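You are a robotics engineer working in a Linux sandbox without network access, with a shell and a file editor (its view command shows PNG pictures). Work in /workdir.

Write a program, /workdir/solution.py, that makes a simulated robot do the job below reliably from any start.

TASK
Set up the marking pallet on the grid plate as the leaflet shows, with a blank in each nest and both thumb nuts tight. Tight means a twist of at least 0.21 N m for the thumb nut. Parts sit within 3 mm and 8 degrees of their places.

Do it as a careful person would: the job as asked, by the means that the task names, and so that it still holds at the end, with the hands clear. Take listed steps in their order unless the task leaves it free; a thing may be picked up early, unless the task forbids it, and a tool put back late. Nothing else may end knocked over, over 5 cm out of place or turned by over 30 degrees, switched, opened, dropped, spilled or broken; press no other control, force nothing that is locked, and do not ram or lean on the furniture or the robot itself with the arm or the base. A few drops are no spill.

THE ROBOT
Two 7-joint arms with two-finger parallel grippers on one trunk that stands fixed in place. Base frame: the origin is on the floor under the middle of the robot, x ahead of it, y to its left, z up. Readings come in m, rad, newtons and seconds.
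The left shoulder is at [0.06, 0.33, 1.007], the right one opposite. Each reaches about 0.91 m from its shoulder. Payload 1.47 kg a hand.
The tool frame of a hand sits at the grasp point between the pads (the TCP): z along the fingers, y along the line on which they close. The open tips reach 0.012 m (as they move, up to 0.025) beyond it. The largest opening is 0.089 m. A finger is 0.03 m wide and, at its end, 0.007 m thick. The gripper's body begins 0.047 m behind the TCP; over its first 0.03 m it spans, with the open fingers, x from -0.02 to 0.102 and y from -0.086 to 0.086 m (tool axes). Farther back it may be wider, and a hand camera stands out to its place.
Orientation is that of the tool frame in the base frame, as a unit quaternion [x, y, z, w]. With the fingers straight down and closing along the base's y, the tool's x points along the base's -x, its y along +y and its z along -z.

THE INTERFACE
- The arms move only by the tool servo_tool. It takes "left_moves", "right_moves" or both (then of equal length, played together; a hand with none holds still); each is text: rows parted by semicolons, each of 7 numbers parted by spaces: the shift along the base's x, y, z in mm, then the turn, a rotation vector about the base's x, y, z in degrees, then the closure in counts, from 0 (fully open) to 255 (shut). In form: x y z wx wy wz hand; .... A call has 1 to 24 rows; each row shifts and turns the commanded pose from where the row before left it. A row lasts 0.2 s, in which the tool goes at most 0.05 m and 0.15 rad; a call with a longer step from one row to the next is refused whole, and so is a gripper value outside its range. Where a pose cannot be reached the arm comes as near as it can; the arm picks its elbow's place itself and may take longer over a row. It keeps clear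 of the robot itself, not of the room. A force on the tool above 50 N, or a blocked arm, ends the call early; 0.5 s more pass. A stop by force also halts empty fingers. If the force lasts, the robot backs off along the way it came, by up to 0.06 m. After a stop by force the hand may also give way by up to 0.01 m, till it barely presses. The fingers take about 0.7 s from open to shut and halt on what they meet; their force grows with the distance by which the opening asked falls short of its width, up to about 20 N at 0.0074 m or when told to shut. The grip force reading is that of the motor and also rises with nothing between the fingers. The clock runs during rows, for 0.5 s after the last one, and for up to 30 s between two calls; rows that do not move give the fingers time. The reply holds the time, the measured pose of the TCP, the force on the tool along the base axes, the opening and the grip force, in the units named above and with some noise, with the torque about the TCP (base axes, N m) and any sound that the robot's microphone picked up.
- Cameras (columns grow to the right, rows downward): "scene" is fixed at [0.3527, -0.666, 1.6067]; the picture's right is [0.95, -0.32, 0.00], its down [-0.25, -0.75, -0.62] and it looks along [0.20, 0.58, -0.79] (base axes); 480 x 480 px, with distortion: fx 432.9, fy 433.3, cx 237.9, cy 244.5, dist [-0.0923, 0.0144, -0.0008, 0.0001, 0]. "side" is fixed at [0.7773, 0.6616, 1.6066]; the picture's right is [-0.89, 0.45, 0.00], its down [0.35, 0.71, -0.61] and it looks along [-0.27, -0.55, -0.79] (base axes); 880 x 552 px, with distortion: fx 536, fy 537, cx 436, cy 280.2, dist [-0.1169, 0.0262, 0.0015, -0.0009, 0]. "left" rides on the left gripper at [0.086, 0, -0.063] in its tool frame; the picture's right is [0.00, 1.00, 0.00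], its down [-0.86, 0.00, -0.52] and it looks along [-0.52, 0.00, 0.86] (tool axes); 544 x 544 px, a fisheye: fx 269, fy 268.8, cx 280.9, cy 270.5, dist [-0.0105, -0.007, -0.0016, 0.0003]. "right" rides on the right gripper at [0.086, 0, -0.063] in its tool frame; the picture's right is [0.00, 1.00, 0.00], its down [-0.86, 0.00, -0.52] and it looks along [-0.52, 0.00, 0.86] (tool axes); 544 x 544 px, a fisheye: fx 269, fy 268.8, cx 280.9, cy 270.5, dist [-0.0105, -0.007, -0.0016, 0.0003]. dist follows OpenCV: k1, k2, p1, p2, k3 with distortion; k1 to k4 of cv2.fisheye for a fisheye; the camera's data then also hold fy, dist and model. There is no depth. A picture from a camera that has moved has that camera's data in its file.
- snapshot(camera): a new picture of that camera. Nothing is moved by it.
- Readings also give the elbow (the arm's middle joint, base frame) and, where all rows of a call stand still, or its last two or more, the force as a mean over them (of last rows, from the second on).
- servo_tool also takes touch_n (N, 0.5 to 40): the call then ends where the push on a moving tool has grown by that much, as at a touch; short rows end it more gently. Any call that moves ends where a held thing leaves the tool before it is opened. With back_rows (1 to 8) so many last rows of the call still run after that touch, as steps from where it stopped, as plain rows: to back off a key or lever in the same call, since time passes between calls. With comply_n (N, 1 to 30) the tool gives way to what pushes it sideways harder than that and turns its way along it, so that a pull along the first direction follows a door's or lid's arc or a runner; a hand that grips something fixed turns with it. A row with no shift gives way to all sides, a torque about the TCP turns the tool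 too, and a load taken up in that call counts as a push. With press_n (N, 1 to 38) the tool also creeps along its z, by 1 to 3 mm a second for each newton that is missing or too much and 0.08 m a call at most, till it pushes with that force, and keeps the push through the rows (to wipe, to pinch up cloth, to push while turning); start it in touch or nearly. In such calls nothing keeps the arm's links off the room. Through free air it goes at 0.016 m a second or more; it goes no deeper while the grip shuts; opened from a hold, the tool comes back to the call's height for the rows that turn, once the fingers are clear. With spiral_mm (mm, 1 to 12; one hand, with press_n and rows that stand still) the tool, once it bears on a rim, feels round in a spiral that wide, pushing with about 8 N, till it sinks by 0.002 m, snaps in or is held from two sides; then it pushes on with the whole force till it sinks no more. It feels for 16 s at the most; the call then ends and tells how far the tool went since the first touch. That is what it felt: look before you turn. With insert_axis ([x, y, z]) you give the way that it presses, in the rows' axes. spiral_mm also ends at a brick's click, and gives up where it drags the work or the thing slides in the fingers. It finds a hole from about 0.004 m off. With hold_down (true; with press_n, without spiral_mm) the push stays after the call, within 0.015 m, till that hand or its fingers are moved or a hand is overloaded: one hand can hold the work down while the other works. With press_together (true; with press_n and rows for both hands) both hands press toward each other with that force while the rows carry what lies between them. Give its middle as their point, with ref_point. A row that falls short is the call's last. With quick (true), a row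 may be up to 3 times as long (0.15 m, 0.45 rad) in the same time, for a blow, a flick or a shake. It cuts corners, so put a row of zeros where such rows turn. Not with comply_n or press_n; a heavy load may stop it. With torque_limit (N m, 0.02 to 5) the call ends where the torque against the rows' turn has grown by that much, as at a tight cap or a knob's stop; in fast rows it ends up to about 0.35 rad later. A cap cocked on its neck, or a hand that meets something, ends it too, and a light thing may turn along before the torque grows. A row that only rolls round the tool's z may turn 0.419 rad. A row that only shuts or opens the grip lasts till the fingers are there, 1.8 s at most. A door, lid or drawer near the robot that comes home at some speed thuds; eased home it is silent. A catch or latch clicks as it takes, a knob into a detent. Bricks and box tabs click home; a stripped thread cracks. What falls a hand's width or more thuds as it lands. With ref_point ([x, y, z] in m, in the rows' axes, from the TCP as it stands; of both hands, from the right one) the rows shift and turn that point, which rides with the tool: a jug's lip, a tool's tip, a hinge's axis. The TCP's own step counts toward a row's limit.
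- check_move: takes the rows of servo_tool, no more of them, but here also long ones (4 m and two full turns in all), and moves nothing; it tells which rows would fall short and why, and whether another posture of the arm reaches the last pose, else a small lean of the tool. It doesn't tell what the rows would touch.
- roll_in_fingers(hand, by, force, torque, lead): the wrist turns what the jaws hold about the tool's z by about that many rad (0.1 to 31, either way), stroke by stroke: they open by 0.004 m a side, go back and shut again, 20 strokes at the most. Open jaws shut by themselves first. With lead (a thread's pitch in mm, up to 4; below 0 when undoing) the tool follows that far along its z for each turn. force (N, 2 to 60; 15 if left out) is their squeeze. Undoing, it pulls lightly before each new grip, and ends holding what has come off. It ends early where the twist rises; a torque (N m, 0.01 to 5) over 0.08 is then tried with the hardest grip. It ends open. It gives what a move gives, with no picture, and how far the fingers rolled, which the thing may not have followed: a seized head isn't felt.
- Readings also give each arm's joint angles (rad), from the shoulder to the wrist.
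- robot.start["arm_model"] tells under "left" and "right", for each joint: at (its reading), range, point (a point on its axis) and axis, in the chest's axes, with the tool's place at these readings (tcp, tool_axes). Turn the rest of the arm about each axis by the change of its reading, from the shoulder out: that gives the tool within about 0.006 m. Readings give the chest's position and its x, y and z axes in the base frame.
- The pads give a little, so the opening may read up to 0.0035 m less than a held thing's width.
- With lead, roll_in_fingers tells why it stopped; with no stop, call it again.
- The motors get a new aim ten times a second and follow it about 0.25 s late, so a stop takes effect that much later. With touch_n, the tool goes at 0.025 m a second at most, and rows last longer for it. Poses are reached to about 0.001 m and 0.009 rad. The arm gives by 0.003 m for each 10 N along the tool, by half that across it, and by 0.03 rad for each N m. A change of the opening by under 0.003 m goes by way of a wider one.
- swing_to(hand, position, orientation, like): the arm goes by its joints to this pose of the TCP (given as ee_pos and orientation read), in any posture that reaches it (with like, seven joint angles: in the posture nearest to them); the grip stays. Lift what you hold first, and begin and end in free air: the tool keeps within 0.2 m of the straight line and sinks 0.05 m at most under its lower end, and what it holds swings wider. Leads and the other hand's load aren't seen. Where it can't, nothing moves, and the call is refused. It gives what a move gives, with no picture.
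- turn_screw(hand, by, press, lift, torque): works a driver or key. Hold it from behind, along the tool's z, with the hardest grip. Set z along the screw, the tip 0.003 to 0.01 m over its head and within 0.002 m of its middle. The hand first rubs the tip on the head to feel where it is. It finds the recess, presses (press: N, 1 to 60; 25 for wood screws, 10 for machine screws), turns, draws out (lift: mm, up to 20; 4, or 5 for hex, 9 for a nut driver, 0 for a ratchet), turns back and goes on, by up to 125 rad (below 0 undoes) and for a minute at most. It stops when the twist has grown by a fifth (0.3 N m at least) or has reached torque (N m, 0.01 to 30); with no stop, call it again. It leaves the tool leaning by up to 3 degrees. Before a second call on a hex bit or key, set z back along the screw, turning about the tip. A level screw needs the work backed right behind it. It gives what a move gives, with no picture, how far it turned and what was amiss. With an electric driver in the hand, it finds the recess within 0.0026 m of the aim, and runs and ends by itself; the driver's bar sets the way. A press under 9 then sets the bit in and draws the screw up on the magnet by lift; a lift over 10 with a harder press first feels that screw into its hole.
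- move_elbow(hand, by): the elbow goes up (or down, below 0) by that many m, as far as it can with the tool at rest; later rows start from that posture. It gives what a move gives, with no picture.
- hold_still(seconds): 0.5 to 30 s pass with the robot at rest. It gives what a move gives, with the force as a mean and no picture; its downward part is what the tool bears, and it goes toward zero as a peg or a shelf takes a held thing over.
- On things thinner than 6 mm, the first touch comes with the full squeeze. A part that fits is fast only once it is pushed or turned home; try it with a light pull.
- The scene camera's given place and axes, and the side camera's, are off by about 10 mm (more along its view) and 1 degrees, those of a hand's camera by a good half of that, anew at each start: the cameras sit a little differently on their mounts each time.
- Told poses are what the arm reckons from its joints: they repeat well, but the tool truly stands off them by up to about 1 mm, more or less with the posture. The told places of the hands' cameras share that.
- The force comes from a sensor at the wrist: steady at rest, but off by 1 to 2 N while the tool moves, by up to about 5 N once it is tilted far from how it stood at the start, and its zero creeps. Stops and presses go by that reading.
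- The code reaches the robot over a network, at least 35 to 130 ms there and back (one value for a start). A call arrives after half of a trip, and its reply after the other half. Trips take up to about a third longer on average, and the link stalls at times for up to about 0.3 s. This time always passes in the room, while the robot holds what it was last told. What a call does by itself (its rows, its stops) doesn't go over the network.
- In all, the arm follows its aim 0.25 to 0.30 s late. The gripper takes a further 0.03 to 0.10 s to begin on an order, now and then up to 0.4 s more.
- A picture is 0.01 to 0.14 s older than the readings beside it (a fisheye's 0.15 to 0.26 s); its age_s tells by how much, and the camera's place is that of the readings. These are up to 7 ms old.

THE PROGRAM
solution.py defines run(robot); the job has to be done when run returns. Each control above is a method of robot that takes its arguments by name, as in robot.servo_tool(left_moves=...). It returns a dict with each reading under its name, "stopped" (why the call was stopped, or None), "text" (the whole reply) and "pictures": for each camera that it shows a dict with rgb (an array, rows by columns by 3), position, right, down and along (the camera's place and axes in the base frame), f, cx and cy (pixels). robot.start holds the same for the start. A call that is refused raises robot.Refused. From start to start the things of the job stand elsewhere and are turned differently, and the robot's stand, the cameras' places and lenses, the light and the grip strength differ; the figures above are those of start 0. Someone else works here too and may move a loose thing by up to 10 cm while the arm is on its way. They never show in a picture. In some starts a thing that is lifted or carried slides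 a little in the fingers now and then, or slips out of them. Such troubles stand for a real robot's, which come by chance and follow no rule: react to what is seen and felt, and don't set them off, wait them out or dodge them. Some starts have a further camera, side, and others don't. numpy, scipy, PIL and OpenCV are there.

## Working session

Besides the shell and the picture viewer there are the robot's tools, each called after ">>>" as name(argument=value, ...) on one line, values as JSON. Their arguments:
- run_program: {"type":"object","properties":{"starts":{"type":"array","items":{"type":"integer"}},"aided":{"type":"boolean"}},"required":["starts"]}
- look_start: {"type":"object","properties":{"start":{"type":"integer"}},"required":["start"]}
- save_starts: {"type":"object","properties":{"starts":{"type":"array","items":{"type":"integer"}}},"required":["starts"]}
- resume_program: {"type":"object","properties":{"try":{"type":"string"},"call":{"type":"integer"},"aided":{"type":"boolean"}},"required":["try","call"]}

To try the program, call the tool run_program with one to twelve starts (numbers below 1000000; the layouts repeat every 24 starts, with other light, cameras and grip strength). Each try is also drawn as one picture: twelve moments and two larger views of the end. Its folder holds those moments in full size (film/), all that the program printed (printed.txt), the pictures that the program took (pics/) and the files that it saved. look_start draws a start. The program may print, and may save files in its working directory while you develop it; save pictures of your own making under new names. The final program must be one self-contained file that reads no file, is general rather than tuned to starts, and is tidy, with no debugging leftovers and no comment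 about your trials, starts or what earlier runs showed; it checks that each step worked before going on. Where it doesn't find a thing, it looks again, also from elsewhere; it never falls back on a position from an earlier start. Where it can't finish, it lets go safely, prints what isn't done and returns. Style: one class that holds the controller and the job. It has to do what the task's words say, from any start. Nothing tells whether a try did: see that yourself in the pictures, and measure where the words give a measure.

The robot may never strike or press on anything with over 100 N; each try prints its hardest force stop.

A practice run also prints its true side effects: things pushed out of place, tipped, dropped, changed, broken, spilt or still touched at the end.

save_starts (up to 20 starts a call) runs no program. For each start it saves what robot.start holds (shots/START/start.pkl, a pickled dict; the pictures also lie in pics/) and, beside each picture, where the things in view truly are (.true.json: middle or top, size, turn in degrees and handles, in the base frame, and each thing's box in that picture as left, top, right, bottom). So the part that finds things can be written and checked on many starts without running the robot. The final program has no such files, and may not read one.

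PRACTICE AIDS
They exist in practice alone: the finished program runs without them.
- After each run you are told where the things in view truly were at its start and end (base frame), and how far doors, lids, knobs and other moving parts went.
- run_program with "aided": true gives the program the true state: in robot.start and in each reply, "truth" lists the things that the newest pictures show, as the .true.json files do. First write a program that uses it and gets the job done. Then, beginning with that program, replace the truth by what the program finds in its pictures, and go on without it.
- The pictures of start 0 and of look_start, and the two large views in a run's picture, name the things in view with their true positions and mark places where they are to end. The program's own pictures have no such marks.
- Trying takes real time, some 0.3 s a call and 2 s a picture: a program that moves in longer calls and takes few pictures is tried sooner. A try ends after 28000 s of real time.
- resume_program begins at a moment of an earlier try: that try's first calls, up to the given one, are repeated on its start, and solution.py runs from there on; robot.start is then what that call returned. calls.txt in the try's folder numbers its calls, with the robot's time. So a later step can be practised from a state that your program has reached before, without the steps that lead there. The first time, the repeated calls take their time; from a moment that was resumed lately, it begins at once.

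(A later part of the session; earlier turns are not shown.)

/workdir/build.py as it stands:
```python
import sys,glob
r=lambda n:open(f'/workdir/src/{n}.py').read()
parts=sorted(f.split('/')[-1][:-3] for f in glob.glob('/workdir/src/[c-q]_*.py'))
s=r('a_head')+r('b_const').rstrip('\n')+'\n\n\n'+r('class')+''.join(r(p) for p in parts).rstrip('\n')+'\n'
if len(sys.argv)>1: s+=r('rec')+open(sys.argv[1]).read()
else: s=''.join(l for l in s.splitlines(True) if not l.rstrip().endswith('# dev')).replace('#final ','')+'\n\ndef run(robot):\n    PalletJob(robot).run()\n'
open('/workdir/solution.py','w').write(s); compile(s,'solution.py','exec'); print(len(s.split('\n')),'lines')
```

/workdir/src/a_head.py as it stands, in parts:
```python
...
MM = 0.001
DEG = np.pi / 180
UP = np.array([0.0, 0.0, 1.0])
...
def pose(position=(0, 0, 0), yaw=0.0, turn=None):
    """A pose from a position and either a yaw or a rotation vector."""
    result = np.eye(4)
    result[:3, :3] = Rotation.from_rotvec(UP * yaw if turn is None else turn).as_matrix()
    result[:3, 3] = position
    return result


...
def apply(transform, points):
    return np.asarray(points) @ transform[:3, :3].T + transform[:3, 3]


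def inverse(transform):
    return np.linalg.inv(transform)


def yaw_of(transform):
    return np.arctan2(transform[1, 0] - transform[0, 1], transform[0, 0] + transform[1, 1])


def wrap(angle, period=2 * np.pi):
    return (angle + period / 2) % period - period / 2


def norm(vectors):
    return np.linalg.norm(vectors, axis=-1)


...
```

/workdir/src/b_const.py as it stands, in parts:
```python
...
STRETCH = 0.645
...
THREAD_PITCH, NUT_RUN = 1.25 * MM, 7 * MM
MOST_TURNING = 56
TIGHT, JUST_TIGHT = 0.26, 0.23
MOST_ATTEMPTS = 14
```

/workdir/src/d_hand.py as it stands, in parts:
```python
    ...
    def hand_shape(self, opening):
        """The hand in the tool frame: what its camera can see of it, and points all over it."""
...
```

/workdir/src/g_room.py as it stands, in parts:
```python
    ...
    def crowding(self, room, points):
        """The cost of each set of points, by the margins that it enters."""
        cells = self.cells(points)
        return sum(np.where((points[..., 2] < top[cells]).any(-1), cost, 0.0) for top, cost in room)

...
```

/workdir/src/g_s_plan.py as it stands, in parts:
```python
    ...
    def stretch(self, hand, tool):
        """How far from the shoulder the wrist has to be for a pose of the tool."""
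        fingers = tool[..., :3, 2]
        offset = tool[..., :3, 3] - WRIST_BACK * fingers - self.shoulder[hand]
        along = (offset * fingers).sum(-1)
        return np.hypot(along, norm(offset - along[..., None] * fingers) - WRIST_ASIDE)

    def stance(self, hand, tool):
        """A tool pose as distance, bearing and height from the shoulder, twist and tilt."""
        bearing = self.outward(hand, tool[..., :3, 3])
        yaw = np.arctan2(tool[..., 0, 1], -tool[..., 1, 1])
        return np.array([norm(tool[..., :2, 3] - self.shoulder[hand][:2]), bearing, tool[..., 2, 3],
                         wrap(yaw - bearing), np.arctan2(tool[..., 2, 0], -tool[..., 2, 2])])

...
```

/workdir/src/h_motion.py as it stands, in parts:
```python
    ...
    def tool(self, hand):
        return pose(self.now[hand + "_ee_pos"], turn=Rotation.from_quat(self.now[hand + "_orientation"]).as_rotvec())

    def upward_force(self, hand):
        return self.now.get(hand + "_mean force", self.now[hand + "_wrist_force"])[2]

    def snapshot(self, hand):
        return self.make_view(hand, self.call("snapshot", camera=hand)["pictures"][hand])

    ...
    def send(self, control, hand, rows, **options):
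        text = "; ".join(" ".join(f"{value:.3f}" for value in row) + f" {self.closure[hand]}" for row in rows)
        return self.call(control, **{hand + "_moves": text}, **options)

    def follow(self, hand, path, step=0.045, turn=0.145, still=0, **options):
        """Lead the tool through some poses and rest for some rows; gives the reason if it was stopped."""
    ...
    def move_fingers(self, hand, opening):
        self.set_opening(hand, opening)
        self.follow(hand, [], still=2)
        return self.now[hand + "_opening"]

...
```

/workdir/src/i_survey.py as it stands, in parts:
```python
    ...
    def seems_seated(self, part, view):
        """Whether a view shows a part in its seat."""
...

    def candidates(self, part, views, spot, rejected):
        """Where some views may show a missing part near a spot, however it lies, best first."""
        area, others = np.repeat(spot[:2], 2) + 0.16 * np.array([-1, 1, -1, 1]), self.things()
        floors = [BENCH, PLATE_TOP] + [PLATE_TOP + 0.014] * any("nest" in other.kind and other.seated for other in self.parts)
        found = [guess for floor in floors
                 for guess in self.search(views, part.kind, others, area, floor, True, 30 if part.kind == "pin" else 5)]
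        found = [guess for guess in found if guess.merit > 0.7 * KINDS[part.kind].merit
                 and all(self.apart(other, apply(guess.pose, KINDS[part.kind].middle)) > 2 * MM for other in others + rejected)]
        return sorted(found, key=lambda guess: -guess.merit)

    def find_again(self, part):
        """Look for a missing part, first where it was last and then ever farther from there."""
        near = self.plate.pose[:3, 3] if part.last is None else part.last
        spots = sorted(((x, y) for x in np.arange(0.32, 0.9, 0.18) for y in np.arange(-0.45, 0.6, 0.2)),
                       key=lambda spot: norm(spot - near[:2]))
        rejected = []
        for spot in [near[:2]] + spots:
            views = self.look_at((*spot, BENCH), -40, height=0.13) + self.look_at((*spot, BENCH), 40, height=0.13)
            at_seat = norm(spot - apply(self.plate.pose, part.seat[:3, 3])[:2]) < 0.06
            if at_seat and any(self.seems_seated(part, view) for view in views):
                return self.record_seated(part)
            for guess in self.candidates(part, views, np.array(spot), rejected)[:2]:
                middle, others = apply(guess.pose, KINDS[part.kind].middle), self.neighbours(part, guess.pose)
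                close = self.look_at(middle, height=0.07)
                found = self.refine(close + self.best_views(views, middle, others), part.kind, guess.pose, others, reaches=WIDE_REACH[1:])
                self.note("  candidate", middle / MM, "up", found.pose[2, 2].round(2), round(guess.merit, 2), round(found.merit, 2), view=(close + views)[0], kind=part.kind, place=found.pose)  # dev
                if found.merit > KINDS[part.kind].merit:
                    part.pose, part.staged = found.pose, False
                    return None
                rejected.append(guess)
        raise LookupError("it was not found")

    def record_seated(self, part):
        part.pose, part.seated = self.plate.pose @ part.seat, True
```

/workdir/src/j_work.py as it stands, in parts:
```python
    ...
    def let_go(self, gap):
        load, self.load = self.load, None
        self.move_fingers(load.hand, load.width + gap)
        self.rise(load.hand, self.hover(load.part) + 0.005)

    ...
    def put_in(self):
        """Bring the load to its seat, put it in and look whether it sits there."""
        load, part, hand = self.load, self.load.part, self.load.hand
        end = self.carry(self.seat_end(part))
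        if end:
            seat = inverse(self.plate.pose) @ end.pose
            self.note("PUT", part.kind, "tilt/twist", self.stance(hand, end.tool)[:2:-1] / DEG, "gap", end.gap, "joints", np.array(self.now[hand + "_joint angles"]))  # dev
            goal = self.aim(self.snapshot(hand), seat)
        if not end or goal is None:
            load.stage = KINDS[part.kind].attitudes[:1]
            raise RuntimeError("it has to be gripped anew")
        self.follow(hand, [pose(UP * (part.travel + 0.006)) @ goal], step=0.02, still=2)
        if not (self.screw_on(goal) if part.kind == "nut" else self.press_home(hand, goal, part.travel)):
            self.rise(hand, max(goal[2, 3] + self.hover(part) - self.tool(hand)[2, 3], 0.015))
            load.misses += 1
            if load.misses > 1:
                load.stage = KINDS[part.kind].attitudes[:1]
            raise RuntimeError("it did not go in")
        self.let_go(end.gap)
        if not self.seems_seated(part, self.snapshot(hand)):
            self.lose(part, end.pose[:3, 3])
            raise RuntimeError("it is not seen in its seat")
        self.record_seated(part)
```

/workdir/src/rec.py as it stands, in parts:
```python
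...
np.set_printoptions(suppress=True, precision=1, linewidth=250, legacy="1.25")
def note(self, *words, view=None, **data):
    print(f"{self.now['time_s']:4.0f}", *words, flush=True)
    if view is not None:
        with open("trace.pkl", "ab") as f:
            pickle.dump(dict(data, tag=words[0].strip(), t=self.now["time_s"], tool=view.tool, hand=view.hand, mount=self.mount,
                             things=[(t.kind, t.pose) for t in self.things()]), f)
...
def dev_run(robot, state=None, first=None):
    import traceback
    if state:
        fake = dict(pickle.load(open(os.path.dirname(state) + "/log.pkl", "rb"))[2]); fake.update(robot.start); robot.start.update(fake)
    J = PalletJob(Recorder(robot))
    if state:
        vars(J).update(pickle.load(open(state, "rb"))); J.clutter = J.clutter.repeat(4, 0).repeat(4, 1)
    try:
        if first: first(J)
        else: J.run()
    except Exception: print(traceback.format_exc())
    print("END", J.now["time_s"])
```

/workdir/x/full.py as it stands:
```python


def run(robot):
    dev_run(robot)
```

```bash
cd /workdir
cat > src/k_nut.py <<'E'

    # ------------------------------------------------------------------ the thumb nuts

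    def stroke_range(self, hand, tool_at, opening):
        """How far the hand can turn each way round a stud, within reach and clear of everything."""
        room, points, limits = self.room(), self.hand_shape(opening).points, []
        for step in (-0.1, 0.1):
            angle = 0.0
            while (abs(self.stance(hand, tool_at(angle + step))[3]) < 125 * DEG and abs(angle) < 4
                   and self.stretch(hand, tool_at(angle + step)) < STRETCH - 0.003
                   and self.crowding(room, apply(tool_at(angle + step), points)) < 3):
                angle += step
            limits.append(angle)
        return limits

    def comes_off(self, hand):
        """Whether the nut follows a light pull, as one that is not on the thread does."""
        self.follow(hand, [], still=3)
        start, before = self.tool(hand), self.upward_force(hand)
        self.follow(hand, [pose(UP * 0.004) @ start], step=0.002, still=3)
        pull, rise = before - self.upward_force(hand), self.tool(hand)[2, 3] - start[2, 3]
        self.note("  pull", round(pull, 1), (self.tool(hand) - start)[:3, 3] / MM)  # dev
        self.send("servo_tool", hand, [(0, 0, -4, 0, 0, 0)])
        return pull < 2 and rise > 2.5 * MM

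    def screw_on(self, goal):
        """Set the held nut on its stud and turn it, stroke by stroke, until it is tight; False if it doesn't bite."""
        load, hand = self.load, self.load.hand
        self.follow(hand, [pose(UP * (NUT_RUN - 0.005)) @ goal], step=0.0015, touch_n=3)
        start, wide = self.tool(hand), load.width + 0.008
        self.note("  touch", (start - goal)[:3, 3] / MM)  # dev
        axis, run = (goal @ load.held)[:3, 3], start[2, 3] - goal[2, 3]
        if run > NUT_RUN + 0.003:
            return False
        rolling = goal[2, 2] < -0.999 and norm((axis - goal[:3, 3])[:2]) < 2 * MM
        pace = 0.4 if rolling else 0.14
        turned, firm, bites = 0.0, False, False

        def tool_at(angle, gain=0.0):
            height = max(run - 0.5 * MM - (turned + gain) * THREAD_PITCH / (2 * np.pi), 0.0)
            return pose(axis + UP * height, angle) @ pose(-axis) @ goal

        def angle_now():
            return (low + high) / 2 + wrap(yaw_of(self.tool(hand) @ inverse(goal)) - (low + high) / 2)

        def turn(last, step, **options):
            angles = np.linspace(angle_now(), last, int(abs(last - angle_now()) / step) + 2)
            path = [tool_at(angle, max(angles[0] - angle, 0.0)) for angle in angles]
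            return self.follow(hand, path, turn=pace + 0.005, **options) or ""

        low, high = self.stroke_range(hand, tool_at, wide)
        self.note("  range", round(low, 1), round(high, 1), "rolling", rolling)  # dev
        while turned < MOST_TURNING and high - low > 0.3:
            first, careful = angle_now(), firm or turned > NUT_TURNING
            wanted = TIGHT if turned < NUT_TURNING + 6 else JUST_TIGHT
            limit = wanted + np.clip(-self.now[hand + "_wrist_torque"][2], 0.0, 0.05)
            firm = "torque" in turn(max(low, first - 1.2) if careful else low, 0.05 if careful else 0.75 * pace, torque_limit=limit)
            turned += first - angle_now()
            self.note("  stroke", round(turned, 1), (self.tool(hand) - goal)[:3, 3] / MM, "F", np.array(self.now[hand + "_wrist_force"]), "M", self.now[hand + "_wrist_torque"][2], "o", self.now[hand + "_opening"], "FIRM" * firm, "careful" * bool(careful))  # dev
            if firm and careful:
                if turned < 0.6 * NUT_TURNING:
                    raise LookupError("it has seized on the thread")
                return True
            if turned > 5 and not bites:
                bites = not self.comes_off(hand)
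                if not bites:
                    return False
            self.move_fingers(hand, wide)
            turn(min(high, angle_now() + 1.2) if firm or turned > NUT_TURNING else high, pace)
            self.move_fingers(hand, 0.0)
        raise LookupError("it did not get tight")
E
python - <<'E'
p='/workdir/src/b_const.py'; s=open(p).read()
s=s.replace("MOST_TURNING = 56\n","NUT_TURNING, MOST_TURNING = 41, 56\n")
open(p,'w').write(s)
p='/workdir/src/j_work.py'; s=open(p).read()
s=s.replace("        if not self.seems_seated(part, self.snapshot(hand)):","        if part.kind != \"nut\" and not self.seems_seated(part, self.snapshot(hand)):")
open(p,'w').write(s)
p='/workdir/src/i_survey.py'; s=open(p).read()
s=s.replace('''                return self.record_seated(part)
''','''                self.record_seated(part)
                if part.kind == "nut":
                    part.pose, part.seated = pose(UP * NUT_RUN) @ part.pose, False
                return
''').replace("                    return None\n                rejected","                    return\n                rejected")
open(p,'w').write(s)
E
grep -n "def withdraw" -A9 src/l_job.py
```

```text
20:    def withdraw(self):
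21-        """Set down whatever is held and take the hand away."""
22-        for action in (lambda: self.load and self.set_down(), lambda: self.busy and self.park(self.busy)):
23-            try:
24-                action()
25-            except (RuntimeError, LookupError, self.robot.Refused) as trouble:
26-                print(f"While withdrawing: {trouble}.")
27-
28-    def allot_seats(self):
29-        """Give each of the leaflet's places the nearest part of its kind, and put the parts in that order."""
```

```bash
cd /workdir && python - <<'E'
p='/workdir/src/k_nut.py'; s=open(p).read()
s=s.replace('''            if firm and careful:
                if turned < 0.6 * NUT_TURNING:
                    raise LookupError("it has seized on the thread")
                return True
''','''            if firm and careful:
                if turned > 0.6 * NUT_TURNING:
                    return True
                break
''').replace('''        raise LookupError("it did not get tight")''','''        load.part.pose = goal @ load.held
        self.let_go(0.008)
        raise LookupError("a thumb nut did not come down tight")''')
open(p,'w').write(s)
p='/workdir/src/rec.py'; s=open(p).read()
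s=s.replace('''def note(self''','''import builtins
def print(*a, **k):
    with open("notes.txt", "a") as f: builtins.print(*a, file=f)
def note(self''').replace('''    print("END", J.now["time_s"])''','''    print("END", J.now["time_s"]); builtins.print(open("notes.txt").read().split("\\n")[-3][:200])''')
open(p,'w').write(s)
E
python build.py x/full.py
```

```text
1507 lines
```

>>> run_program(starts=[2,4,6,9,12,14,16,17,18,20,21,23])

```text
start 2: the program ran to its end; ended at 201 s after 114 calls; force stops 0; side effects: none; picture: runs/017_start2/film.png
truly, at the start (base frame, m): grid plate middle [0.643, 0.097, 0.771], turned -89.0 degrees; locating pin middle [0.762, -0.023, 0.755], turned 118.0 degrees; locating pin middle [0.575, -0.272, 0.755], turned 19.0 degrees; locating pin middle [0.588, -0.2, 0.755], turned -166.0 degrees; locating pin middle [0.83, -0.227, 0.755], turned -173.0 degrees; locating pin middle [0.564, -0.085, 0.755], turned 56.0 degrees; locating pin middle [0.684, -0.153, 0.755], turned -25.0 degrees; camera target middle [0.565, -0.223, 0.753], turned 113.0 degrees; camera target middle [0.553, -0.135, 0.753], turned -28.0 degrees; round nest middle [0.546, 0.345, 0.747], turned -176.0 degrees; cylinder cap middle [0.738, 0.375, 0.75], turned 126.0 degrees; oblong nest middle [0.585, 0.451, 0.747], turned 82.0 degrees; spool cover middle [0.448, 0.359, 0.75], turned 129.0 degrees; hexagon nest middle [0.77, 0.171, 0.747], turned 13.0 degrees; gland blank middle [0.728, 0.284, 0.75], turned 113.0 degrees; marking mask middle [0.524, 0.103, 0.749], turned -89.0 degrees
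truly, at the end (base frame, m): grid plate middle [0.643, 0.097, 0.771], turned -89.0 degrees; locating pin middle [0.601, 0.171, 0.761], turned 135.0 degrees; locating pin middle [0.575, -0.272, 0.755], turned 19.0 degrees; locating pin middle [0.588, -0.2, 0.755], turned -166.0 degrees; locating pin middle [0.83, -0.227, 0.755], turned -173.0 degrees; locating pin middle [0.681, 0.172, 0.761], turned 88.0 degrees; locating pin middle [0.684, -0.153, 0.755], turned -25.0 degrees; camera target middle [0.565, -0.223, 0.753], turned 113.0 degrees; camera target middle [0.553, -0.135, 0.753], turned -28.0 degrees; round nest middle [0.546, 0.345, 0.747], turned -176.0 degrees; cylinder cap middle [0.738, 0.375, 0.75], turned 126.0 degrees; oblong nest middle [0.585, 0.451, 0.747], turned 82.0 degrees; spool cover middle [0.448, 0.359, 0.75], turned 129.0 degrees; hexagon nest middle [0.77, 0.171, 0.747], turned 13.0 degrees; gland blank middle [0.728, 0.284, 0.75], turned 113.0 degrees; marking mask middle [0.524, 0.103, 0.749], turned -89.0 degrees

start 4: the program ran to its end; ended at 820 s after 456 calls; force stops 0; side effects: none; picture: runs/017_start4/film.png
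truly, at the start (base frame, m): grid plate middle [0.662, 0.188, 0.771], turned -90.0 degrees; locating pin middle [0.659, -0.189, 0.755], turned 91.0 degrees; locating pin middle [0.552, 0.108, 0.755], turned -152.0 degrees; locating pin middle [0.539, 0.205, 0.755], turned -61.0 degrees; locating pin middle [0.592, 0.004, 0.755], turned -48.0 degrees; locating pin middle [0.729, -0.16, 0.755], turned 56.0 degrees; locating pin middle [0.623, -0.114, 0.755], turned 142.0 degrees; camera target middle [0.62, -0.185, 0.753], turned 146.0 degrees; camera target middle [0.498, 0.013, 0.753], turned -25.0 degrees; round nest middle [0.643, 0.489, 0.747], turned -87.0 degrees; cylinder cap middle [0.561, 0.595, 0.75], turned 148.0 degrees; oblong nest middle [0.513, 0.507, 0.747], turned -102.0 degrees; spool cover middle [0.727, 0.561, 0.75], turned 166.0 degrees; hexagon nest middle [0.776, 0.418, 0.747], turned 90.0 degrees; gland blank middle [0.529, 0.407, 0.75], turned -156.0 degrees; marking mask middle [0.474, 0.196, 0.749], turned 93.0 degrees
truly, at the end (base frame, m): grid plate middle [0.662, 0.188, 0.771], turned -90.0 degrees; locating pin middle [0.703, 0.113, 0.761], turned 104.0 degrees; locating pin middle [0.702, 0.264, 0.761], turned -123.0 degrees; locating pin middle [0.622, 0.263, 0.761], turned -45.0 degrees; locating pin middle [0.623, 0.188, 0.761], turned -33.0 degrees; locating pin middle [0.623, 0.113, 0.761], turned 85.0 degrees; locating pin middle [0.703, 0.188, 0.761], turned 169.0 degrees; camera target middle [0.623, 0.063, 0.76], turned 161.0 degrees; camera target middle [0.702, 0.313, 0.76], turned 6.0 degrees; round nest middle [0.663, 0.263, 0.767], turned -90.0 degrees; cylinder cap middle [0.663, 0.264, 0.777], turned 118.0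 degrees; oblong nest middle [0.663, 0.188, 0.767], turned -90.0 degrees; spool cover middle [0.664, 0.188, 0.777], turned 90.0 degrees; hexagon nest middle [0.663, 0.113, 0.767], turned 90.0 degrees; gland blank middle [0.664, 0.113, 0.777], turned -150.0 degrees; marking mask middle [0.662, 0.188, 0.796], turned 90.0 degrees
Not done: nut, nut

start 6: the program ran to its end; ended at 969 s after 575 calls; force stops 0; side effects: none; picture: runs/017_start6/film.png
truly, at the start (base frame, m): grid plate middle [0.592, 0.027, 0.771], turned -88.0 degrees; locating pin middle [0.688, -0.128, 0.755], turned -48.0 degrees; locating pin middle [0.387, -0.207, 0.755], turned 157.0 degrees; locating pin middle [0.372, 0.029, 0.755], turned 26.0 degrees; locating pin middle [0.431, -0.131, 0.755], turned -103.0 degrees; locating pin middle [0.693, -0.05, 0.755], turned -163.0 degrees; locating pin middle [0.499, -0.129, 0.755], turned 52.0 degrees; camera target middle [0.568, -0.403, 0.753], turned 131.0 degrees; camera target middle [0.669, -0.164, 0.753], turned -67.0 degrees; round nest middle [0.755, 0.348, 0.747], turned -162.0 degrees; cylinder cap middle [0.469, 0.229, 0.75], turned -51.0 degrees; oblong nest middle [0.598, 0.275, 0.747], turned -116.0 degrees; spool cover middle [0.481, 0.402, 0.75], turned 56.0 degrees; hexagon nest middle [0.71, 0.035, 0.747], turned 3.0 degrees; gland blank middle [0.396, 0.444, 0.75], turned 68.0 degrees; marking mask middle [0.432, 0.037, 0.749], turned -95.0 degrees
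truly, at the end (base frame, m): grid plate middle [0.591, 0.027, 0.771], turned -88.0 degrees; locating pin middle [0.631, 0.028, 0.761], turned -60.0 degrees; locating pin middle [0.634, -0.047, 0.761], turned 158.0 degrees; locating pin middle [0.549, 0.1, 0.761], turned -57.0 degrees; locating pin middle [0.554, -0.05, 0.761], turned -99.0 degrees; locating pin middle [0.629, 0.103, 0.761], turned -164.0 degrees; locating pin middle [0.551, 0.025, 0.761], turned 55.0 degrees; camera target middle [0.555, -0.1, 0.76], turned 179.0 degrees; camera target middle [0.627, 0.153, 0.76], turned -34.0 degrees; round nest middle [0.59, 0.101, 0.767], turned -88.0 degrees; cylinder cap middle [0.59, 0.101, 0.777], turned -64.0 degrees; oblong nest middle [0.592, 0.026, 0.767], turned -88.0 degrees; spool cover middle [0.592, 0.026, 0.777], turned 91.0 degrees; hexagon nest middle [0.594, -0.049, 0.767], turned 92.0 degrees; gland blank middle [0.595, -0.049, 0.777], turned -28.0 degrees; marking mask middle [0.591, 0.027, 0.796], turned -88.0 degrees
Not done: nut, nut

start 9: the program ran to its end; ended at 238 s after 144 calls; force stops 0; side effects: none; picture: runs/017_start9/film.png
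truly, at the start (base frame, m): grid plate middle [0.668, -0.041, 0.771], turned -90.0 degrees; locating pin middle [0.769, -0.036, 0.755], turned 75.0 degrees; locating pin middle [0.656, -0.294, 0.755], turned 114.0 degrees; locating pin middle [0.565, -0.443, 0.755], turned -32.0 degrees; locating pin middle [0.761, -0.121, 0.755], turned -150.0 degrees; locating pin middle [0.792, -0.103, 0.755], turned 178.0 degrees; locating pin middle [0.626, -0.392, 0.755], turned -155.0 degrees; camera target middle [0.532, -0.449, 0.753], turned -173.0 degrees; camera target middle [0.505, -0.186, 0.753], turned 178.0 degrees; round nest middle [0.606, 0.389, 0.747], turned 90.0 degrees; cylinder cap middle [0.496, 0.206, 0.75], turned 90.0 degrees; oblong nest middle [0.735, 0.378, 0.747], turned 41.0 degrees; spool cover middle [0.618, 0.154, 0.75], turned -104.0 degrees; hexagon nest middle [0.751, 0.266, 0.747], turned -82.0 degrees; gland blank middle [0.624, 0.268, 0.75], turned -142.0 degrees; marking mask middle [0.525, -0.007, 0.749], turned 95.0 degrees
truly, at the end (base frame, m): grid plate middle [0.668, -0.041, 0.771], turned -90.0 degrees; locating pin middle [0.628, 0.034, 0.761], turned 75.0 degrees; locating pin middle [0.708, -0.042, 0.761], turned 144.0 degrees; locating pin middle [0.576, -0.427, 0.745], turned -44.0 degrees; locating pin middle [0.629, -0.041, 0.761], turned -135.0 degrees; locating pin middle [0.708, 0.033, 0.761], turned -164.0 degrees; locating pin middle [0.628, -0.116, 0.761], turned -140.0 degrees; camera target middle [0.532, -0.449, 0.753], turned -173.0 degrees; camera target middle [0.505, -0.186, 0.753], turned 178.0 degrees; round nest middle [0.606, 0.389, 0.747], turned 90.0 degrees; cylinder cap middle [0.496, 0.206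, 0.75], turned 90.0 degrees; oblong nest middle [0.735, 0.378, 0.747], turned 41.0 degrees; spool cover middle [0.618, 0.154, 0.75], turned -104.0 degrees; hexagon nest middle [0.751, 0.266, 0.747], turned -82.0 degrees; gland blank middle [0.624, 0.268, 0.75], turned -142.0 degrees; marking mask middle [0.525, -0.007, 0.749], turned 95.0 degrees

start 12: the program ran to its end; ended at 351 s after 204 calls; force stops 0; side effects: none; picture: runs/017_start12/film.png
truly, at the start (base frame, m): grid plate middle [0.639, 0.095, 0.771], turned -90.0 degrees; locating pin middle [0.54, -0.09, 0.755], turned -173.0 degrees; locating pin middle [0.755, -0.131, 0.755], turned 110.0 degrees; locating pin middle [0.593, -0.089, 0.755], turned 171.0 degrees; locating pin middle [0.79, -0.222, 0.755], turned -144.0 degrees; locating pin middle [0.732, 0.132, 0.755], turned -132.0 degrees; locating pin middle [0.434, 0.142, 0.755], turned -82.0 degrees; camera target middle [0.707, -0.175, 0.753], turned -130.0 degrees; camera target middle [0.528, -0.306, 0.753], turned -108.0 degrees; round nest middle [0.73, 0.365, 0.747], turned 79.0 degrees; cylinder cap middle [0.543, 0.343, 0.75], turned 37.0 degrees; oblong nest middle [0.592, 0.441, 0.747], turned -121.0 degrees; spool cover middle [0.472, 0.396, 0.75], turned -36.0 degrees; hexagon nest middle [0.765, 0.213, 0.747], turned -17.0 degrees; gland blank middle [0.621, 0.292, 0.75], turned -154.0 degrees; marking mask middle [0.513, 0.153, 0.749], turned -83.0 degrees
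truly, at the end (base frame, m): grid plate middle [0.639, 0.095, 0.771], turned -90.0 degrees; locating pin middle [0.599, 0.095, 0.761], turned -157.0 degrees; locating pin middle [0.676, 0.101, 0.765], turned 121.0 degrees; locating pin middle [0.679, 0.17, 0.761], turned 172.0 degrees; locating pin middle [0.599, 0.02, 0.761], turned -129.0 degrees; locating pin middle [0.732, 0.132, 0.755], turned -132.0 degrees; locating pin middle [0.599, 0.17, 0.761], turned -68.0 degrees; camera target middle [0.707, -0.175, 0.753], turned -130.0 degrees; camera target middle [0.528, -0.306, 0.753], turned -108.0 degrees; round nest middle [0.73, 0.365, 0.747], turned 79.0 degrees; cylinder cap middle [0.543, 0.343, 0.75], turned 37.0 degrees; oblong nest middle [0.592, 0.441, 0.747], turned -121.0 degrees; spool cover middle [0.472, 0.396, 0.75], turned -36.0 degrees; hexagon nest middle [0.765, 0.213, 0.747], turned -17.0 degrees; gland blank middle [0.621, 0.292, 0.75], turned -154.0 degrees; marking mask middle [0.513, 0.153, 0.749], turned -83.0 degrees
solution.py:582: RuntimeWarning: Mean of empty slice.
  colour = np.clip(inside.mean(1) / 0.6, 0, 1) * (1 - 0.7 * outside.mean(1))
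  ret = um.true_divide(

start 14: the program ran to its end; ended at 1288 s after 639 calls; force stops 0; side effects: none; picture: runs/017_start14/film.png
truly, at the start (base frame, m): grid plate middle [0.648, 0.14, 0.771], turned -90.0 degrees; locating pin middle [0.535, -0.013, 0.755], turned 43.0 degrees; locating pin middle [0.657, -0.102, 0.755], turned -69.0 degrees; locating pin middle [0.504, -0.27, 0.755], turned 13.0 degrees; locating pin middle [0.578, -0.088, 0.755], turned -84.0 degrees; locating pin middle [0.435, -0.209, 0.755], turned 112.0 degrees; locating pin middle [0.449, -0.021, 0.755], turned -69.0 degrees; camera target middle [0.62, -0.151, 0.753], turned -176.0 degrees; camera target middle [0.58, -0.228, 0.753], turned 117.0 degrees; round nest middle [0.669, 0.386, 0.747], turned -80.0 degrees; cylinder cap middle [0.572, 0.534, 0.75], turned -140.0 degrees; oblong nest middle [0.484, 0.472, 0.747], turned -21.0 degrees; spool cover middle [0.772, 0.291, 0.75], turned -15.0 degrees; hexagon nest middle [0.569, 0.403, 0.747], turned 1.0 degrees; gland blank middle [0.706, 0.526, 0.75], turned -178.0 degrees; marking mask middle [0.474, 0.195, 0.749], turned -94.0 degrees
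truly, at the end (base frame, m): grid plate middle [0.648, 0.14, 0.771], turned -90.0 degrees; locating pin middle [0.608, 0.215, 0.761], turned 57.0 degrees; locating pin middle [0.688, 0.216, 0.761], turned -46.0 degrees; locating pin middle [0.688, 0.065, 0.761], turned 45.0 degrees; locating pin middle [0.688, 0.14, 0.761], turned -79.0 degrees; locating pin middle [0.608, 0.065, 0.761], turned 145.0 degrees; locating pin middle [0.608, 0.14, 0.761], turned -35.0 degrees; camera target middle [0.687, 0.265, 0.76], turned -131.0 degrees; camera target middle [0.608, 0.016, 0.76], turned 132.0 degrees; round nest middle [0.648, 0.215, 0.767], turned -90.0 degrees; cylinder cap middle [0.649, 0.215, 0.777], turned -169.0 degrees; oblong nest middle [0.648, 0.14, 0.767], turned -90.0 degrees; spool cover middle [0.649, 0.139, 0.777], turned -90.0 degrees; hexagon nest middle [0.648, 0.065, 0.767], turned -90.0 degrees; gland blank middle [0.649, 0.065, 0.777], turned -150.0 degrees; marking mask middle [0.648, 0.14, 0.796], turned -90.0 degrees
Not done: nut

start 16: the program ran to its end; ended at 399 s after 236 calls; force stops 0; side effects: none; picture: runs/017_start16/film.png
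truly, at the start (base frame, m): grid plate middle [0.665, 0.06, 0.771], turned -92.0 degrees; locating pin middle [0.725, -0.197, 0.755], turned 94.0 degrees; locating pin middle [0.635, -0.252, 0.755], turned 18.0 degrees; locating pin middle [0.702, -0.142, 0.755], turned -165.0 degrees; locating pin middle [0.628, -0.188, 0.755], turned 135.0 degrees; locating pin middle [0.713, -0.293, 0.755], turned 135.0 degrees; locating pin middle [0.448, 0.154, 0.755], turned 11.0 degrees; camera target middle [0.671, -0.2, 0.753], turned 74.0 degrees; camera target middle [0.589, -0.158, 0.753], turned -88.0 degrees; round nest middle [0.634, 0.272, 0.747], turned -102.0 degrees; cylinder cap middle [0.653, 0.456, 0.75], turned 99.0 degrees; oblong nest middle [0.834, 0.411, 0.747], turned 77.0 degrees; spool cover middle [0.746, 0.333, 0.75], turned 122.0 degrees; hexagon nest middle [0.531, 0.373, 0.747], turned 89.0 degrees; gland blank middle [0.437, 0.446, 0.75], turned -139.0 degrees; marking mask middle [0.52, 0.139, 0.749], turned 84.0 degrees
truly, at the end (base frame, m): grid plate middle [0.665, 0.06, 0.771], turned -92.0 degrees; locating pin middle [0.725, -0.197, 0.755], turned 94.0 degrees; locating pin middle [0.635, -0.252, 0.755], turned 18.0 degrees; locating pin middle [0.702, -0.142, 0.755], turned -165.0 degrees; locating pin middle [0.628, -0.188, 0.755], turned 135.0 degrees; locating pin middle [0.713, -0.293, 0.755], turned 135.0 degrees; locating pin middle [0.628, 0.136, 0.761], turned 24.0 degrees; camera target middle [0.671, -0.2, 0.753], turned 74.0 degrees; camera target middle [0.589, -0.158, 0.753], turned -88.0 degrees; round nest middle [0.634, 0.272, 0.747], turned -102.0 degrees; cylinder cap middle [0.653, 0.456, 0.75], turned 99.0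 degrees; oblong nest middle [0.834, 0.411, 0.747], turned 77.0 degrees; spool cover middle [0.746, 0.333, 0.75], turned 122.0 degrees; hexagon nest middle [0.531, 0.373, 0.747], turned 89.0 degrees; gland blank middle [0.437, 0.446, 0.75], turned -139.0 degrees; marking mask middle [0.52, 0.139, 0.749], turned 84.0 degrees
Not done: pin, pin, pin, pin, pin, spacer, spacer, target, target, round nest, oblong nest, hexagon nest, round blank, oblong blank, hexagon blank, mask, nut, nut

start 17: the program ran to its end; ended at 659 s after 395 calls; force stops 0; side effects: none; picture: runs/017_start17/film.png
truly, at the start (base frame, m): grid plate middle [0.651, 0.139, 0.771], turned -90.0 degrees; locating pin middle [0.569, -0.343, 0.755], turned -142.0 degrees; locating pin middle [0.599, -0.099, 0.755], turned 97.0 degrees; locating pin middle [0.708, -0.196, 0.755], turned -4.0 degrees; locating pin middle [0.656, -0.218, 0.755], turned 168.0 degrees; locating pin middle [0.457, -0.069, 0.755], turned 144.0 degrees; locating pin middle [0.704, -0.23, 0.755], turned 1.0 degrees; camera target middle [0.679, -0.16, 0.753], turned 10.0 degrees; camera target middle [0.578, -0.263, 0.753], turned 100.0 degrees; round nest middle [0.681, 0.378, 0.747], turned -65.0 degrees; cylinder cap middle [0.536, 0.272, 0.75], turned 157.0 degrees; oblong nest middle [0.747, 0.475, 0.747], turned -80.0 degrees; spool cover middle [0.477, 0.288, 0.75], turned -11.0 degrees; hexagon nest middle [0.775, 0.156, 0.747], turned 8.0 degrees; gland blank middle [0.534, 0.476, 0.75], turned 164.0 degrees; marking mask middle [0.524, 0.052, 0.749], turned -84.0 degrees
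truly, at the end (base frame, m): grid plate middle [0.651, 0.139, 0.771], turned -90.0 degrees; locating pin middle [0.692, 0.064, 0.761], turned -110.0 degrees; locating pin middle [0.612, 0.139, 0.761], turned -18.0 degrees; locating pin middle [0.692, 0.139, 0.761], turned -176.0 degrees; locating pin middle [0.692, 0.215, 0.761], turned 173.0 degrees; locating pin middle [0.612, 0.064, 0.761], turned 16.0 degrees; camera target middle [0.691, 0.265, 0.76], turned 55.0 degrees; camera target middle [0.612, 0.015, 0.76], turned 130.0 degrees; round nest middle [0.652, 0.215, 0.767], turned -90.0 degrees; cylinder cap middle [0.653, 0.215, 0.777], turned 142.0 degrees; oblong nest middle [0.652, 0.139, 0.767], turned -90.0 degrees; spool cover middle [0.653, 0.373, 0.75], turned 0.0 degrees; hexagon nest middle [0.652, 0.064, 0.767], turned 90.0 degrees; gland blank middle [0.534, 0.476, 0.75], turned 164.0 degrees; marking mask middle [0.5, 0.103, 0.749], turned -84.0 degrees; mask spacer middle [0.652, 0.264, 0.774], turned 81.0 degrees
Not done: oblong blank, hexagon blank, mask, nut, nut

start 18: the program ran to its end; ended at 1016 s after 574 calls; force stops 0; side effects: none; picture: runs/017_start18/film.png
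truly, at the start (base frame, m): grid plate middle [0.685, 0.144, 0.771], turned -92.0 degrees; locating pin middle [0.644, -0.167, 0.755], turned 150.0 degrees; locating pin middle [0.687, -0.309, 0.755], turned -132.0 degrees; locating pin middle [0.59, -0.272, 0.755], turned -166.0 degrees; locating pin middle [0.581, -0.182, 0.755], turned 103.0 degrees; locating pin middle [0.558, 0.021, 0.755], turned -112.0 degrees; locating pin middle [0.514, -0.305, 0.755], turned -22.0 degrees; camera target middle [0.598, -0.107, 0.753], turned -43.0 degrees; camera target middle [0.436, -0.116, 0.753], turned 168.0 degrees; round nest middle [0.64, 0.403, 0.747], turned -73.0 degrees; cylinder cap middle [0.449, 0.31, 0.75], turned 113.0 degrees; oblong nest middle [0.479, 0.431, 0.747], turned -105.0 degrees; spool cover middle [0.515, 0.328, 0.75], turned -156.0 degrees; hexagon nest middle [0.825, 0.339, 0.747], turned 96.0 degrees; gland blank middle [0.786, 0.5, 0.75], turned 139.0 degrees; marking mask middle [0.498, 0.092, 0.749], turned -92.0 degrees
truly, at the end (base frame, m): grid plate middle [0.685, 0.144, 0.771], turned -92.0 degrees; locating pin middle [0.728, 0.217, 0.761], turned -171.0 degrees; locating pin middle [0.642, 0.071, 0.761], turned -104.0 degrees; locating pin middle [0.725, 0.142, 0.761], turned -137.0 degrees; locating pin middle [0.645, 0.146, 0.761], turned 133.0 degrees; locating pin middle [0.648, 0.22, 0.761], turned -103.0 degrees; locating pin middle [0.722, 0.067, 0.761], turned 9.0 degrees; camera target middle [0.73, 0.267, 0.76], turned 0.0 degrees; camera target middle [0.64, 0.021, 0.76], turned -180.0 degrees; round nest middle [0.689, 0.218, 0.767], turned -92.0 degrees; cylinder cap middle [0.689, 0.218, 0.777], turned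 110.0 degrees; oblong nest middle [0.685, 0.144, 0.767], turned -92.0 degrees; spool cover middle [0.686, 0.143, 0.777], turned -92.0 degrees; hexagon nest middle [0.683, 0.069, 0.767], turned 87.0 degrees; gland blank middle [0.683, 0.069, 0.777], turned 87.0 degrees; marking mask middle [0.685, 0.144, 0.796], turned -93.0 degrees
Not done: nut, nut

start 20: the program ran to its end; ended at 730 s after 468 calls; force stops 0; side effects: none; picture: runs/017_start20/film.png
truly, at the start (base frame, m): grid plate middle [0.622, 0.001, 0.771], turned -93.0 degrees; locating pin middle [0.507, -0.202, 0.755], turned -151.0 degrees; locating pin middle [0.745, -0.212, 0.755], turned -158.0 degrees; locating pin middle [0.585, -0.235, 0.755], turned 159.0 degrees; locating pin middle [0.562, -0.197, 0.755], turned -53.0 degrees; locating pin middle [0.69, -0.345, 0.755], turned 103.0 degrees; locating pin middle [0.473, -0.183, 0.755], turned -156.0 degrees; camera target middle [0.427, 0.075, 0.753], turned 79.0 degrees; camera target middle [0.729, -0.39, 0.753], turned 21.0 degrees; round nest middle [0.649, 0.255, 0.747], turned 15.0 degrees; cylinder cap middle [0.477, 0.277, 0.75], turned 178.0 degrees; oblong nest middle [0.644, 0.384, 0.747], turned 37.0 degrees; spool cover middle [0.505, 0.202, 0.75], turned -107.0 degrees; hexagon nest middle [0.774, 0.196, 0.747], turned -175.0 degrees; gland blank middle [0.569, 0.23, 0.75], turned 90.0 degrees; marking mask middle [0.493, -0.01, 0.749], turned -90.0 degrees
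truly, at the end (base frame, m): grid plate middle [0.622, 0.001, 0.771], turned -93.0 degrees; locating pin middle [0.579, -0.073, 0.761], turned 162.0 degrees; locating pin middle [0.666, 0.074, 0.761], turned -146.0 degrees; locating pin middle [0.663, -0.001, 0.761], turned 171.0 degrees; locating pin middle [0.586, 0.077, 0.761], turned -27.0 degrees; locating pin middle [0.659, -0.076, 0.761], turned 127.0 degrees; locating pin middle [0.583, 0.002, 0.761], turned -126.0 degrees; camera target middle [0.668, 0.124, 0.76], turned 92.0 degrees; camera target middle [0.577, -0.123, 0.76], turned 49.0 degrees; round nest middle [0.626, 0.075, 0.767], turned 87.0 degrees; cylinder cap middle [0.627, 0.075, 0.777], turned 161.0 degrees; oblong nest middle [0.623, 0.001, 0.767], turned 88.0 degrees; spool cover middle [0.624, 0.001, 0.777], turned -92.0 degrees; hexagon nest middle [0.619, -0.075, 0.767], turned -93.0 degrees; gland blank middle [0.623, -0.033, 0.779], turned -92.0 degrees; marking mask middle [0.493, -0.01, 0.749], turned -90.0 degrees
Not done: hexagon blank, mask, nut, nut

start 21: the program ran to its end; ended at 176 s after 100 calls; force stops 0; side effects: none; picture: runs/017_start21/film.png
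truly, at the start (base frame, m): grid plate middle [0.608, 0.04, 0.771], turned -88.0 degrees; locating pin middle [0.45, -0.134, 0.755], turned -168.0 degrees; locating pin middle [0.607, -0.14, 0.755], turned 160.0 degrees; locating pin middle [0.586, -0.387, 0.755], turned 32.0 degrees; locating pin middle [0.538, -0.333, 0.755], turned 161.0 degrees; locating pin middle [0.73, -0.263, 0.755], turned 97.0 degrees; locating pin middle [0.51, -0.089, 0.755], turned -112.0 degrees; camera target middle [0.664, -0.24, 0.753], turned 124.0 degrees; camera target middle [0.612, -0.274, 0.753], turned -10.0 degrees; round nest middle [0.46, 0.331, 0.747], turned 104.0 degrees; cylinder cap middle [0.538, 0.42, 0.75], turned 9.0 degrees; oblong nest middle [0.66, 0.414, 0.747], turned 74.0 degrees; spool cover middle [0.748, 0.289, 0.75], turned 47.0 degrees; hexagon nest middle [0.595, 0.288, 0.747], turned -78.0 degrees; gland blank middle [0.43, 0.415, 0.75], turned -102.0 degrees; marking mask middle [0.417, 0.069, 0.749], turned 97.0 degrees
truly, at the end (base frame, m): grid plate middle [0.608, 0.04, 0.771], turned -88.0 degrees; locating pin middle [0.45, -0.134, 0.755], turned -168.0 degrees; locating pin middle [0.607, -0.14, 0.755], turned 160.0 degrees; locating pin middle [0.586, -0.387, 0.755], turned 32.0 degrees; locating pin middle [0.538, -0.333, 0.755], turned 161.0 degrees; locating pin middle [0.73, -0.263, 0.755], turned 97.0 degrees; locating pin middle [0.566, 0.114, 0.761], turned -84.0 degrees; camera target middle [0.664, -0.24, 0.753], turned 124.0 degrees; camera target middle [0.612, -0.274, 0.753], turned -10.0 degrees; round nest middle [0.46, 0.331, 0.747], turned 104.0 degrees; cylinder cap middle [0.538, 0.42, 0.75], turned 9.0 degrees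; oblong nest middle [0.66, 0.414, 0.747], turned 74.0 degrees; spool cover middle [0.748, 0.289, 0.75], turned 47.0 degrees; hexagon nest middle [0.595, 0.288, 0.747], turned -78.0 degrees; gland blank middle [0.43, 0.415, 0.75], turned -102.0 degrees; marking mask middle [0.417, 0.069, 0.749], turned 97.0 degrees

start 23: the program ran to its end; ended at 664 s after 399 calls; force stops 0; side effects: none; picture: runs/017_start23/film.png
truly, at the start (base frame, m): grid plate middle [0.687, 0.073, 0.771], turned -88.0 degrees; locating pin middle [0.754, -0.292, 0.755], turned 98.0 degrees; locating pin middle [0.576, -0.258, 0.755], turned 161.0 degrees; locating pin middle [0.814, 0.056, 0.755], turned 74.0 degrees; locating pin middle [0.82, -0.225, 0.755], turned 114.0 degrees; locating pin middle [0.483, 0.137, 0.755], turned 160.0 degrees; locating pin middle [0.59, -0.36, 0.755], turned 103.0 degrees; camera target middle [0.545, -0.338, 0.753], turned 104.0 degrees; camera target middle [0.581, -0.298, 0.753], turned -21.0 degrees; round nest middle [0.704, 0.338, 0.747], turned -165.0 degrees; cylinder cap middle [0.782, 0.385, 0.75], turned -45.0 degrees; oblong nest middle [0.825, 0.471, 0.747], turned -95.0 degrees; spool cover middle [0.511, 0.432, 0.75], turned -114.0 degrees; hexagon nest middle [0.592, 0.344, 0.747], turned 71.0 degrees; gland blank middle [0.628, 0.486, 0.75], turned 109.0 degrees; marking mask middle [0.543, 0.069, 0.749], turned -92.0 degrees
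truly, at the end (base frame, m): grid plate middle [0.687, 0.073, 0.771], turned -88.0 degrees; locating pin middle [0.649, -0.004, 0.761], turned 129.0 degrees; locating pin middle [0.647, 0.071, 0.761], turned 103.0 degrees; locating pin middle [0.724, 0.149, 0.761], turned 76.0 degrees; locating pin middle [0.727, 0.074, 0.761], turned 132.0 degrees; locating pin middle [0.644, 0.146, 0.761], turned 176.0 degrees; locating pin middle [0.729, -0.001, 0.761], turned 135.0 degrees; camera target middle [0.651, -0.053, 0.76], turned 136.0 degrees; camera target middle [0.723, 0.199, 0.76], turned 11.0 degrees; round nest middle [0.684, 0.148, 0.767], turned -88.0 degrees; cylinder cap middle [0.684, 0.147, 0.777], turned -58.0 degrees; oblong nest middle [0.687, 0.072, 0.767], turned -88.0 degrees; spool cover middle [0.688, 0.072, 0.777], turned -88.0 degrees; hexagon nest middle [0.69, -0.003, 0.767], turned 92.0 degrees; gland blank middle [0.69, -0.003, 0.777], turned 92.0 degrees; marking mask middle [0.687, 0.073, 0.796], turned -88.0 degrees
Not done: nut, nut
```

```bash
cd /workdir
for s in 2 4 6 9 12 14 16 17 18 20 21 23; do echo "== $s"; grep -v -E "^ *[0-9]+ " runs/017_start$s/notes.txt | cut -c1-130 | uniq -c | head -24; done
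```

```text
== 2
      2 pin: it is not where it was.
      1 Traceback (most recent call last):
      1   File "solution.py", line 1500, in dev_run
      1     else: J.run()
      1           ~~~~~^^
      1   File "solution.py", line 1450, in run
      1     self.install(part)
      1     ~~~~~~~~~~~~^^^^^^
      1   File "solution.py", line 1412, in install
      1     self.pick(part)
      1     ~~~~~~~~~^^^^^^
      1   File "solution.py", line 1201, in pick
      1     move = self.plan(part)
      1   File "solution.py", line 900, in plan
      1     moves = [self.choose(hand, grips, [start, end], room) for hand in HANDS if len(end.poses)]
      1              ~~~~~~~~~~~^^^^^^^^^^^^^^^^^^^^^^^^^^^^^^^^^
      1   File "solution.py", line 824, in choose
      1     tools = [end.poses @ inverse(grips.held)[:, None] for end in ends]
      1                                  ^^^^^^^^^^
      1 AttributeError: 'types.SimpleNamespace' object has no attribute 'held'
      1 
      1 END 201.2
== 4
      1 Giving up: a thumb nut did not come down tight.
      1 Not done: nut, nut
      1 END 819.8
== 6
      2 target: it did not go in.
      2 round nest: it slipped out of the fingers.
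      1 nut: it is not where it was.
      1 nut: it slipped out of the fingers.
      1 A view was left out: the arm fell short (None).
      1 Giving up: it was not found.
      1 Not done: nut, nut
      1 END 968.5
== 9
      1 pin: it slipped out of the fingers.
      1 A view was left out: the arm fell short (None).
      1 Traceback (most recent call last):
      1   File "solution.py", line 1500, in dev_run
      1     else: J.run()
      1           ~~~~~^^
      1   File "solution.py", line 1450, in run
      1     self.install(part)
      1     ~~~~~~~~~~~~^^^^^^
      1   File "solution.py", line 1412, in install
      1     self.pick(part)
      1     ~~~~~~~~~^^^^^^
      1   File "solution.py", line 1201, in pick
      1     move = self.plan(part)
      1   File "solution.py", line 900, in plan
      1     moves = [self.choose(hand, grips, [start, end], room) for hand in HANDS if len(end.poses)]
      1              ~~~~~~~~~~~^^^^^^^^^^^^^^^^^^^^^^^^^^^^^^^^^
      1   File "solution.py", line 824, in choose
      1     tools = [end.poses @ inverse(grips.held)[:, None] for end in ends]
      1                                  ^^^^^^^^^^
      1 AttributeError: 'types.SimpleNamespace' object has no attribute 'held'
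      1 
      1 END 237.8
== 12
      1 pin: it did not go in.
      1 pin: it is not seen in its seat.
      1 pin: it is not where it was.
      1 Traceback (most recent call last):
      1   File "solution.py", line 1500, in dev_run
      1     else: J.run()
      1           ~~~~~^^
      1   File "solution.py", line 1450, in run
      1     self.install(part)
      1     ~~~~~~~~~~~~^^^^^^
      1   File "solution.py", line 1412, in install
      1     self.pick(part)
      1     ~~~~~~~~~^^^^^^
      1   File "solution.py", line 1201, in pick
      1     move = self.plan(part)
      1   File "solution.py", line 900, in plan
      1     moves = [self.choose(hand, grips, [start, end], room) for hand in HANDS if len(end.poses)]
      1              ~~~~~~~~~~~^^^^^^^^^^^^^^^^^^^^^^^^^^^^^^^^^
      1   File "solution.py", line 824, in choose
      1     tools = [end.poses @ inverse(grips.held)[:, None] for end in ends]
      1                                  ^^^^^^^^^^
      1 AttributeError: 'types.SimpleNamespace' object has no attribute 'held'
      1 
      1 END 350.4
== 14
      1 pin: it did not go in.
      1 pin: it has to be gripped anew.
      1 pin: it is not where it was.
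      1 pin: it did not go in.
      1 pin: it has to be gripped anew.
      1 pin: it is not where it was.
      1 pin: it is not seen in its seat.
      1 Giving up: a thumb nut did not come down tight.
      1 Not done: nut
      1 END 1288.4
== 16
     14 pin: it is not where it was.
      1 Giving up: too many attempts failed.
      1 Not done: pin, pin, pin, pin, pin, spacer, spacer, target, target, round nest, oblong nest, hexagon nest, round blank, oblong blan
      1 END 399.4
== 17
      7 oblong blank: it has to be gripped anew.
      1 Giving up: too many attempts failed.
      1 Not done: oblong blank, hexagon blank, mask, nut, nut
      1 END 658.9
== 18
      9 pin: it is not where it was.
      1 Giving up: a thumb nut did not come down tight.
      1 Not done: nut, nut
      1 END 1016.3
== 20
      1 hexagon blank: it slipped out of the fingers.
      1 Giving up: it was not found.
      1 Not done: hexagon blank, mask, nut, nut
      1 END 729.5
== 21
      1 pin: it has to be gripped anew.
      1 pin: it is not where it was.
      1 Traceback (most recent call last):
      1   File "solution.py", line 1500, in dev_run
      1     else: J.run()
      1           ~~~~~^^
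      1   File "solution.py", line 1450, in run
      1     self.install(part)
      1     ~~~~~~~~~~~~^^^^^^
      1   File "solution.py", line 1412, in install
      1     self.pick(part)
      1     ~~~~~~~~~^^^^^^
      1   File "solution.py", line 1201, in pick
      1     move = self.plan(part)
      1   File "solution.py", line 900, in plan
      1     moves = [self.choose(hand, grips, [start, end], room) for hand in HANDS if len(end.poses)]
      1              ~~~~~~~~~~~^^^^^^^^^^^^^^^^^^^^^^^^^^^^^^^^^
      1   File "solution.py", line 824, in choose
      1     tools = [end.poses @ inverse(grips.held)[:, None] for end in ends]
      1                                  ^^^^^^^^^^
      1 AttributeError: 'types.SimpleNamespace' object has no attribute 'held'
      1 
      1 END 176.3
== 23
      1 pin: it has to be gripped anew.
      1 Giving up: a thumb nut did not come down tight.
      1 Not done: nut, nut
      1 END 664.3
```

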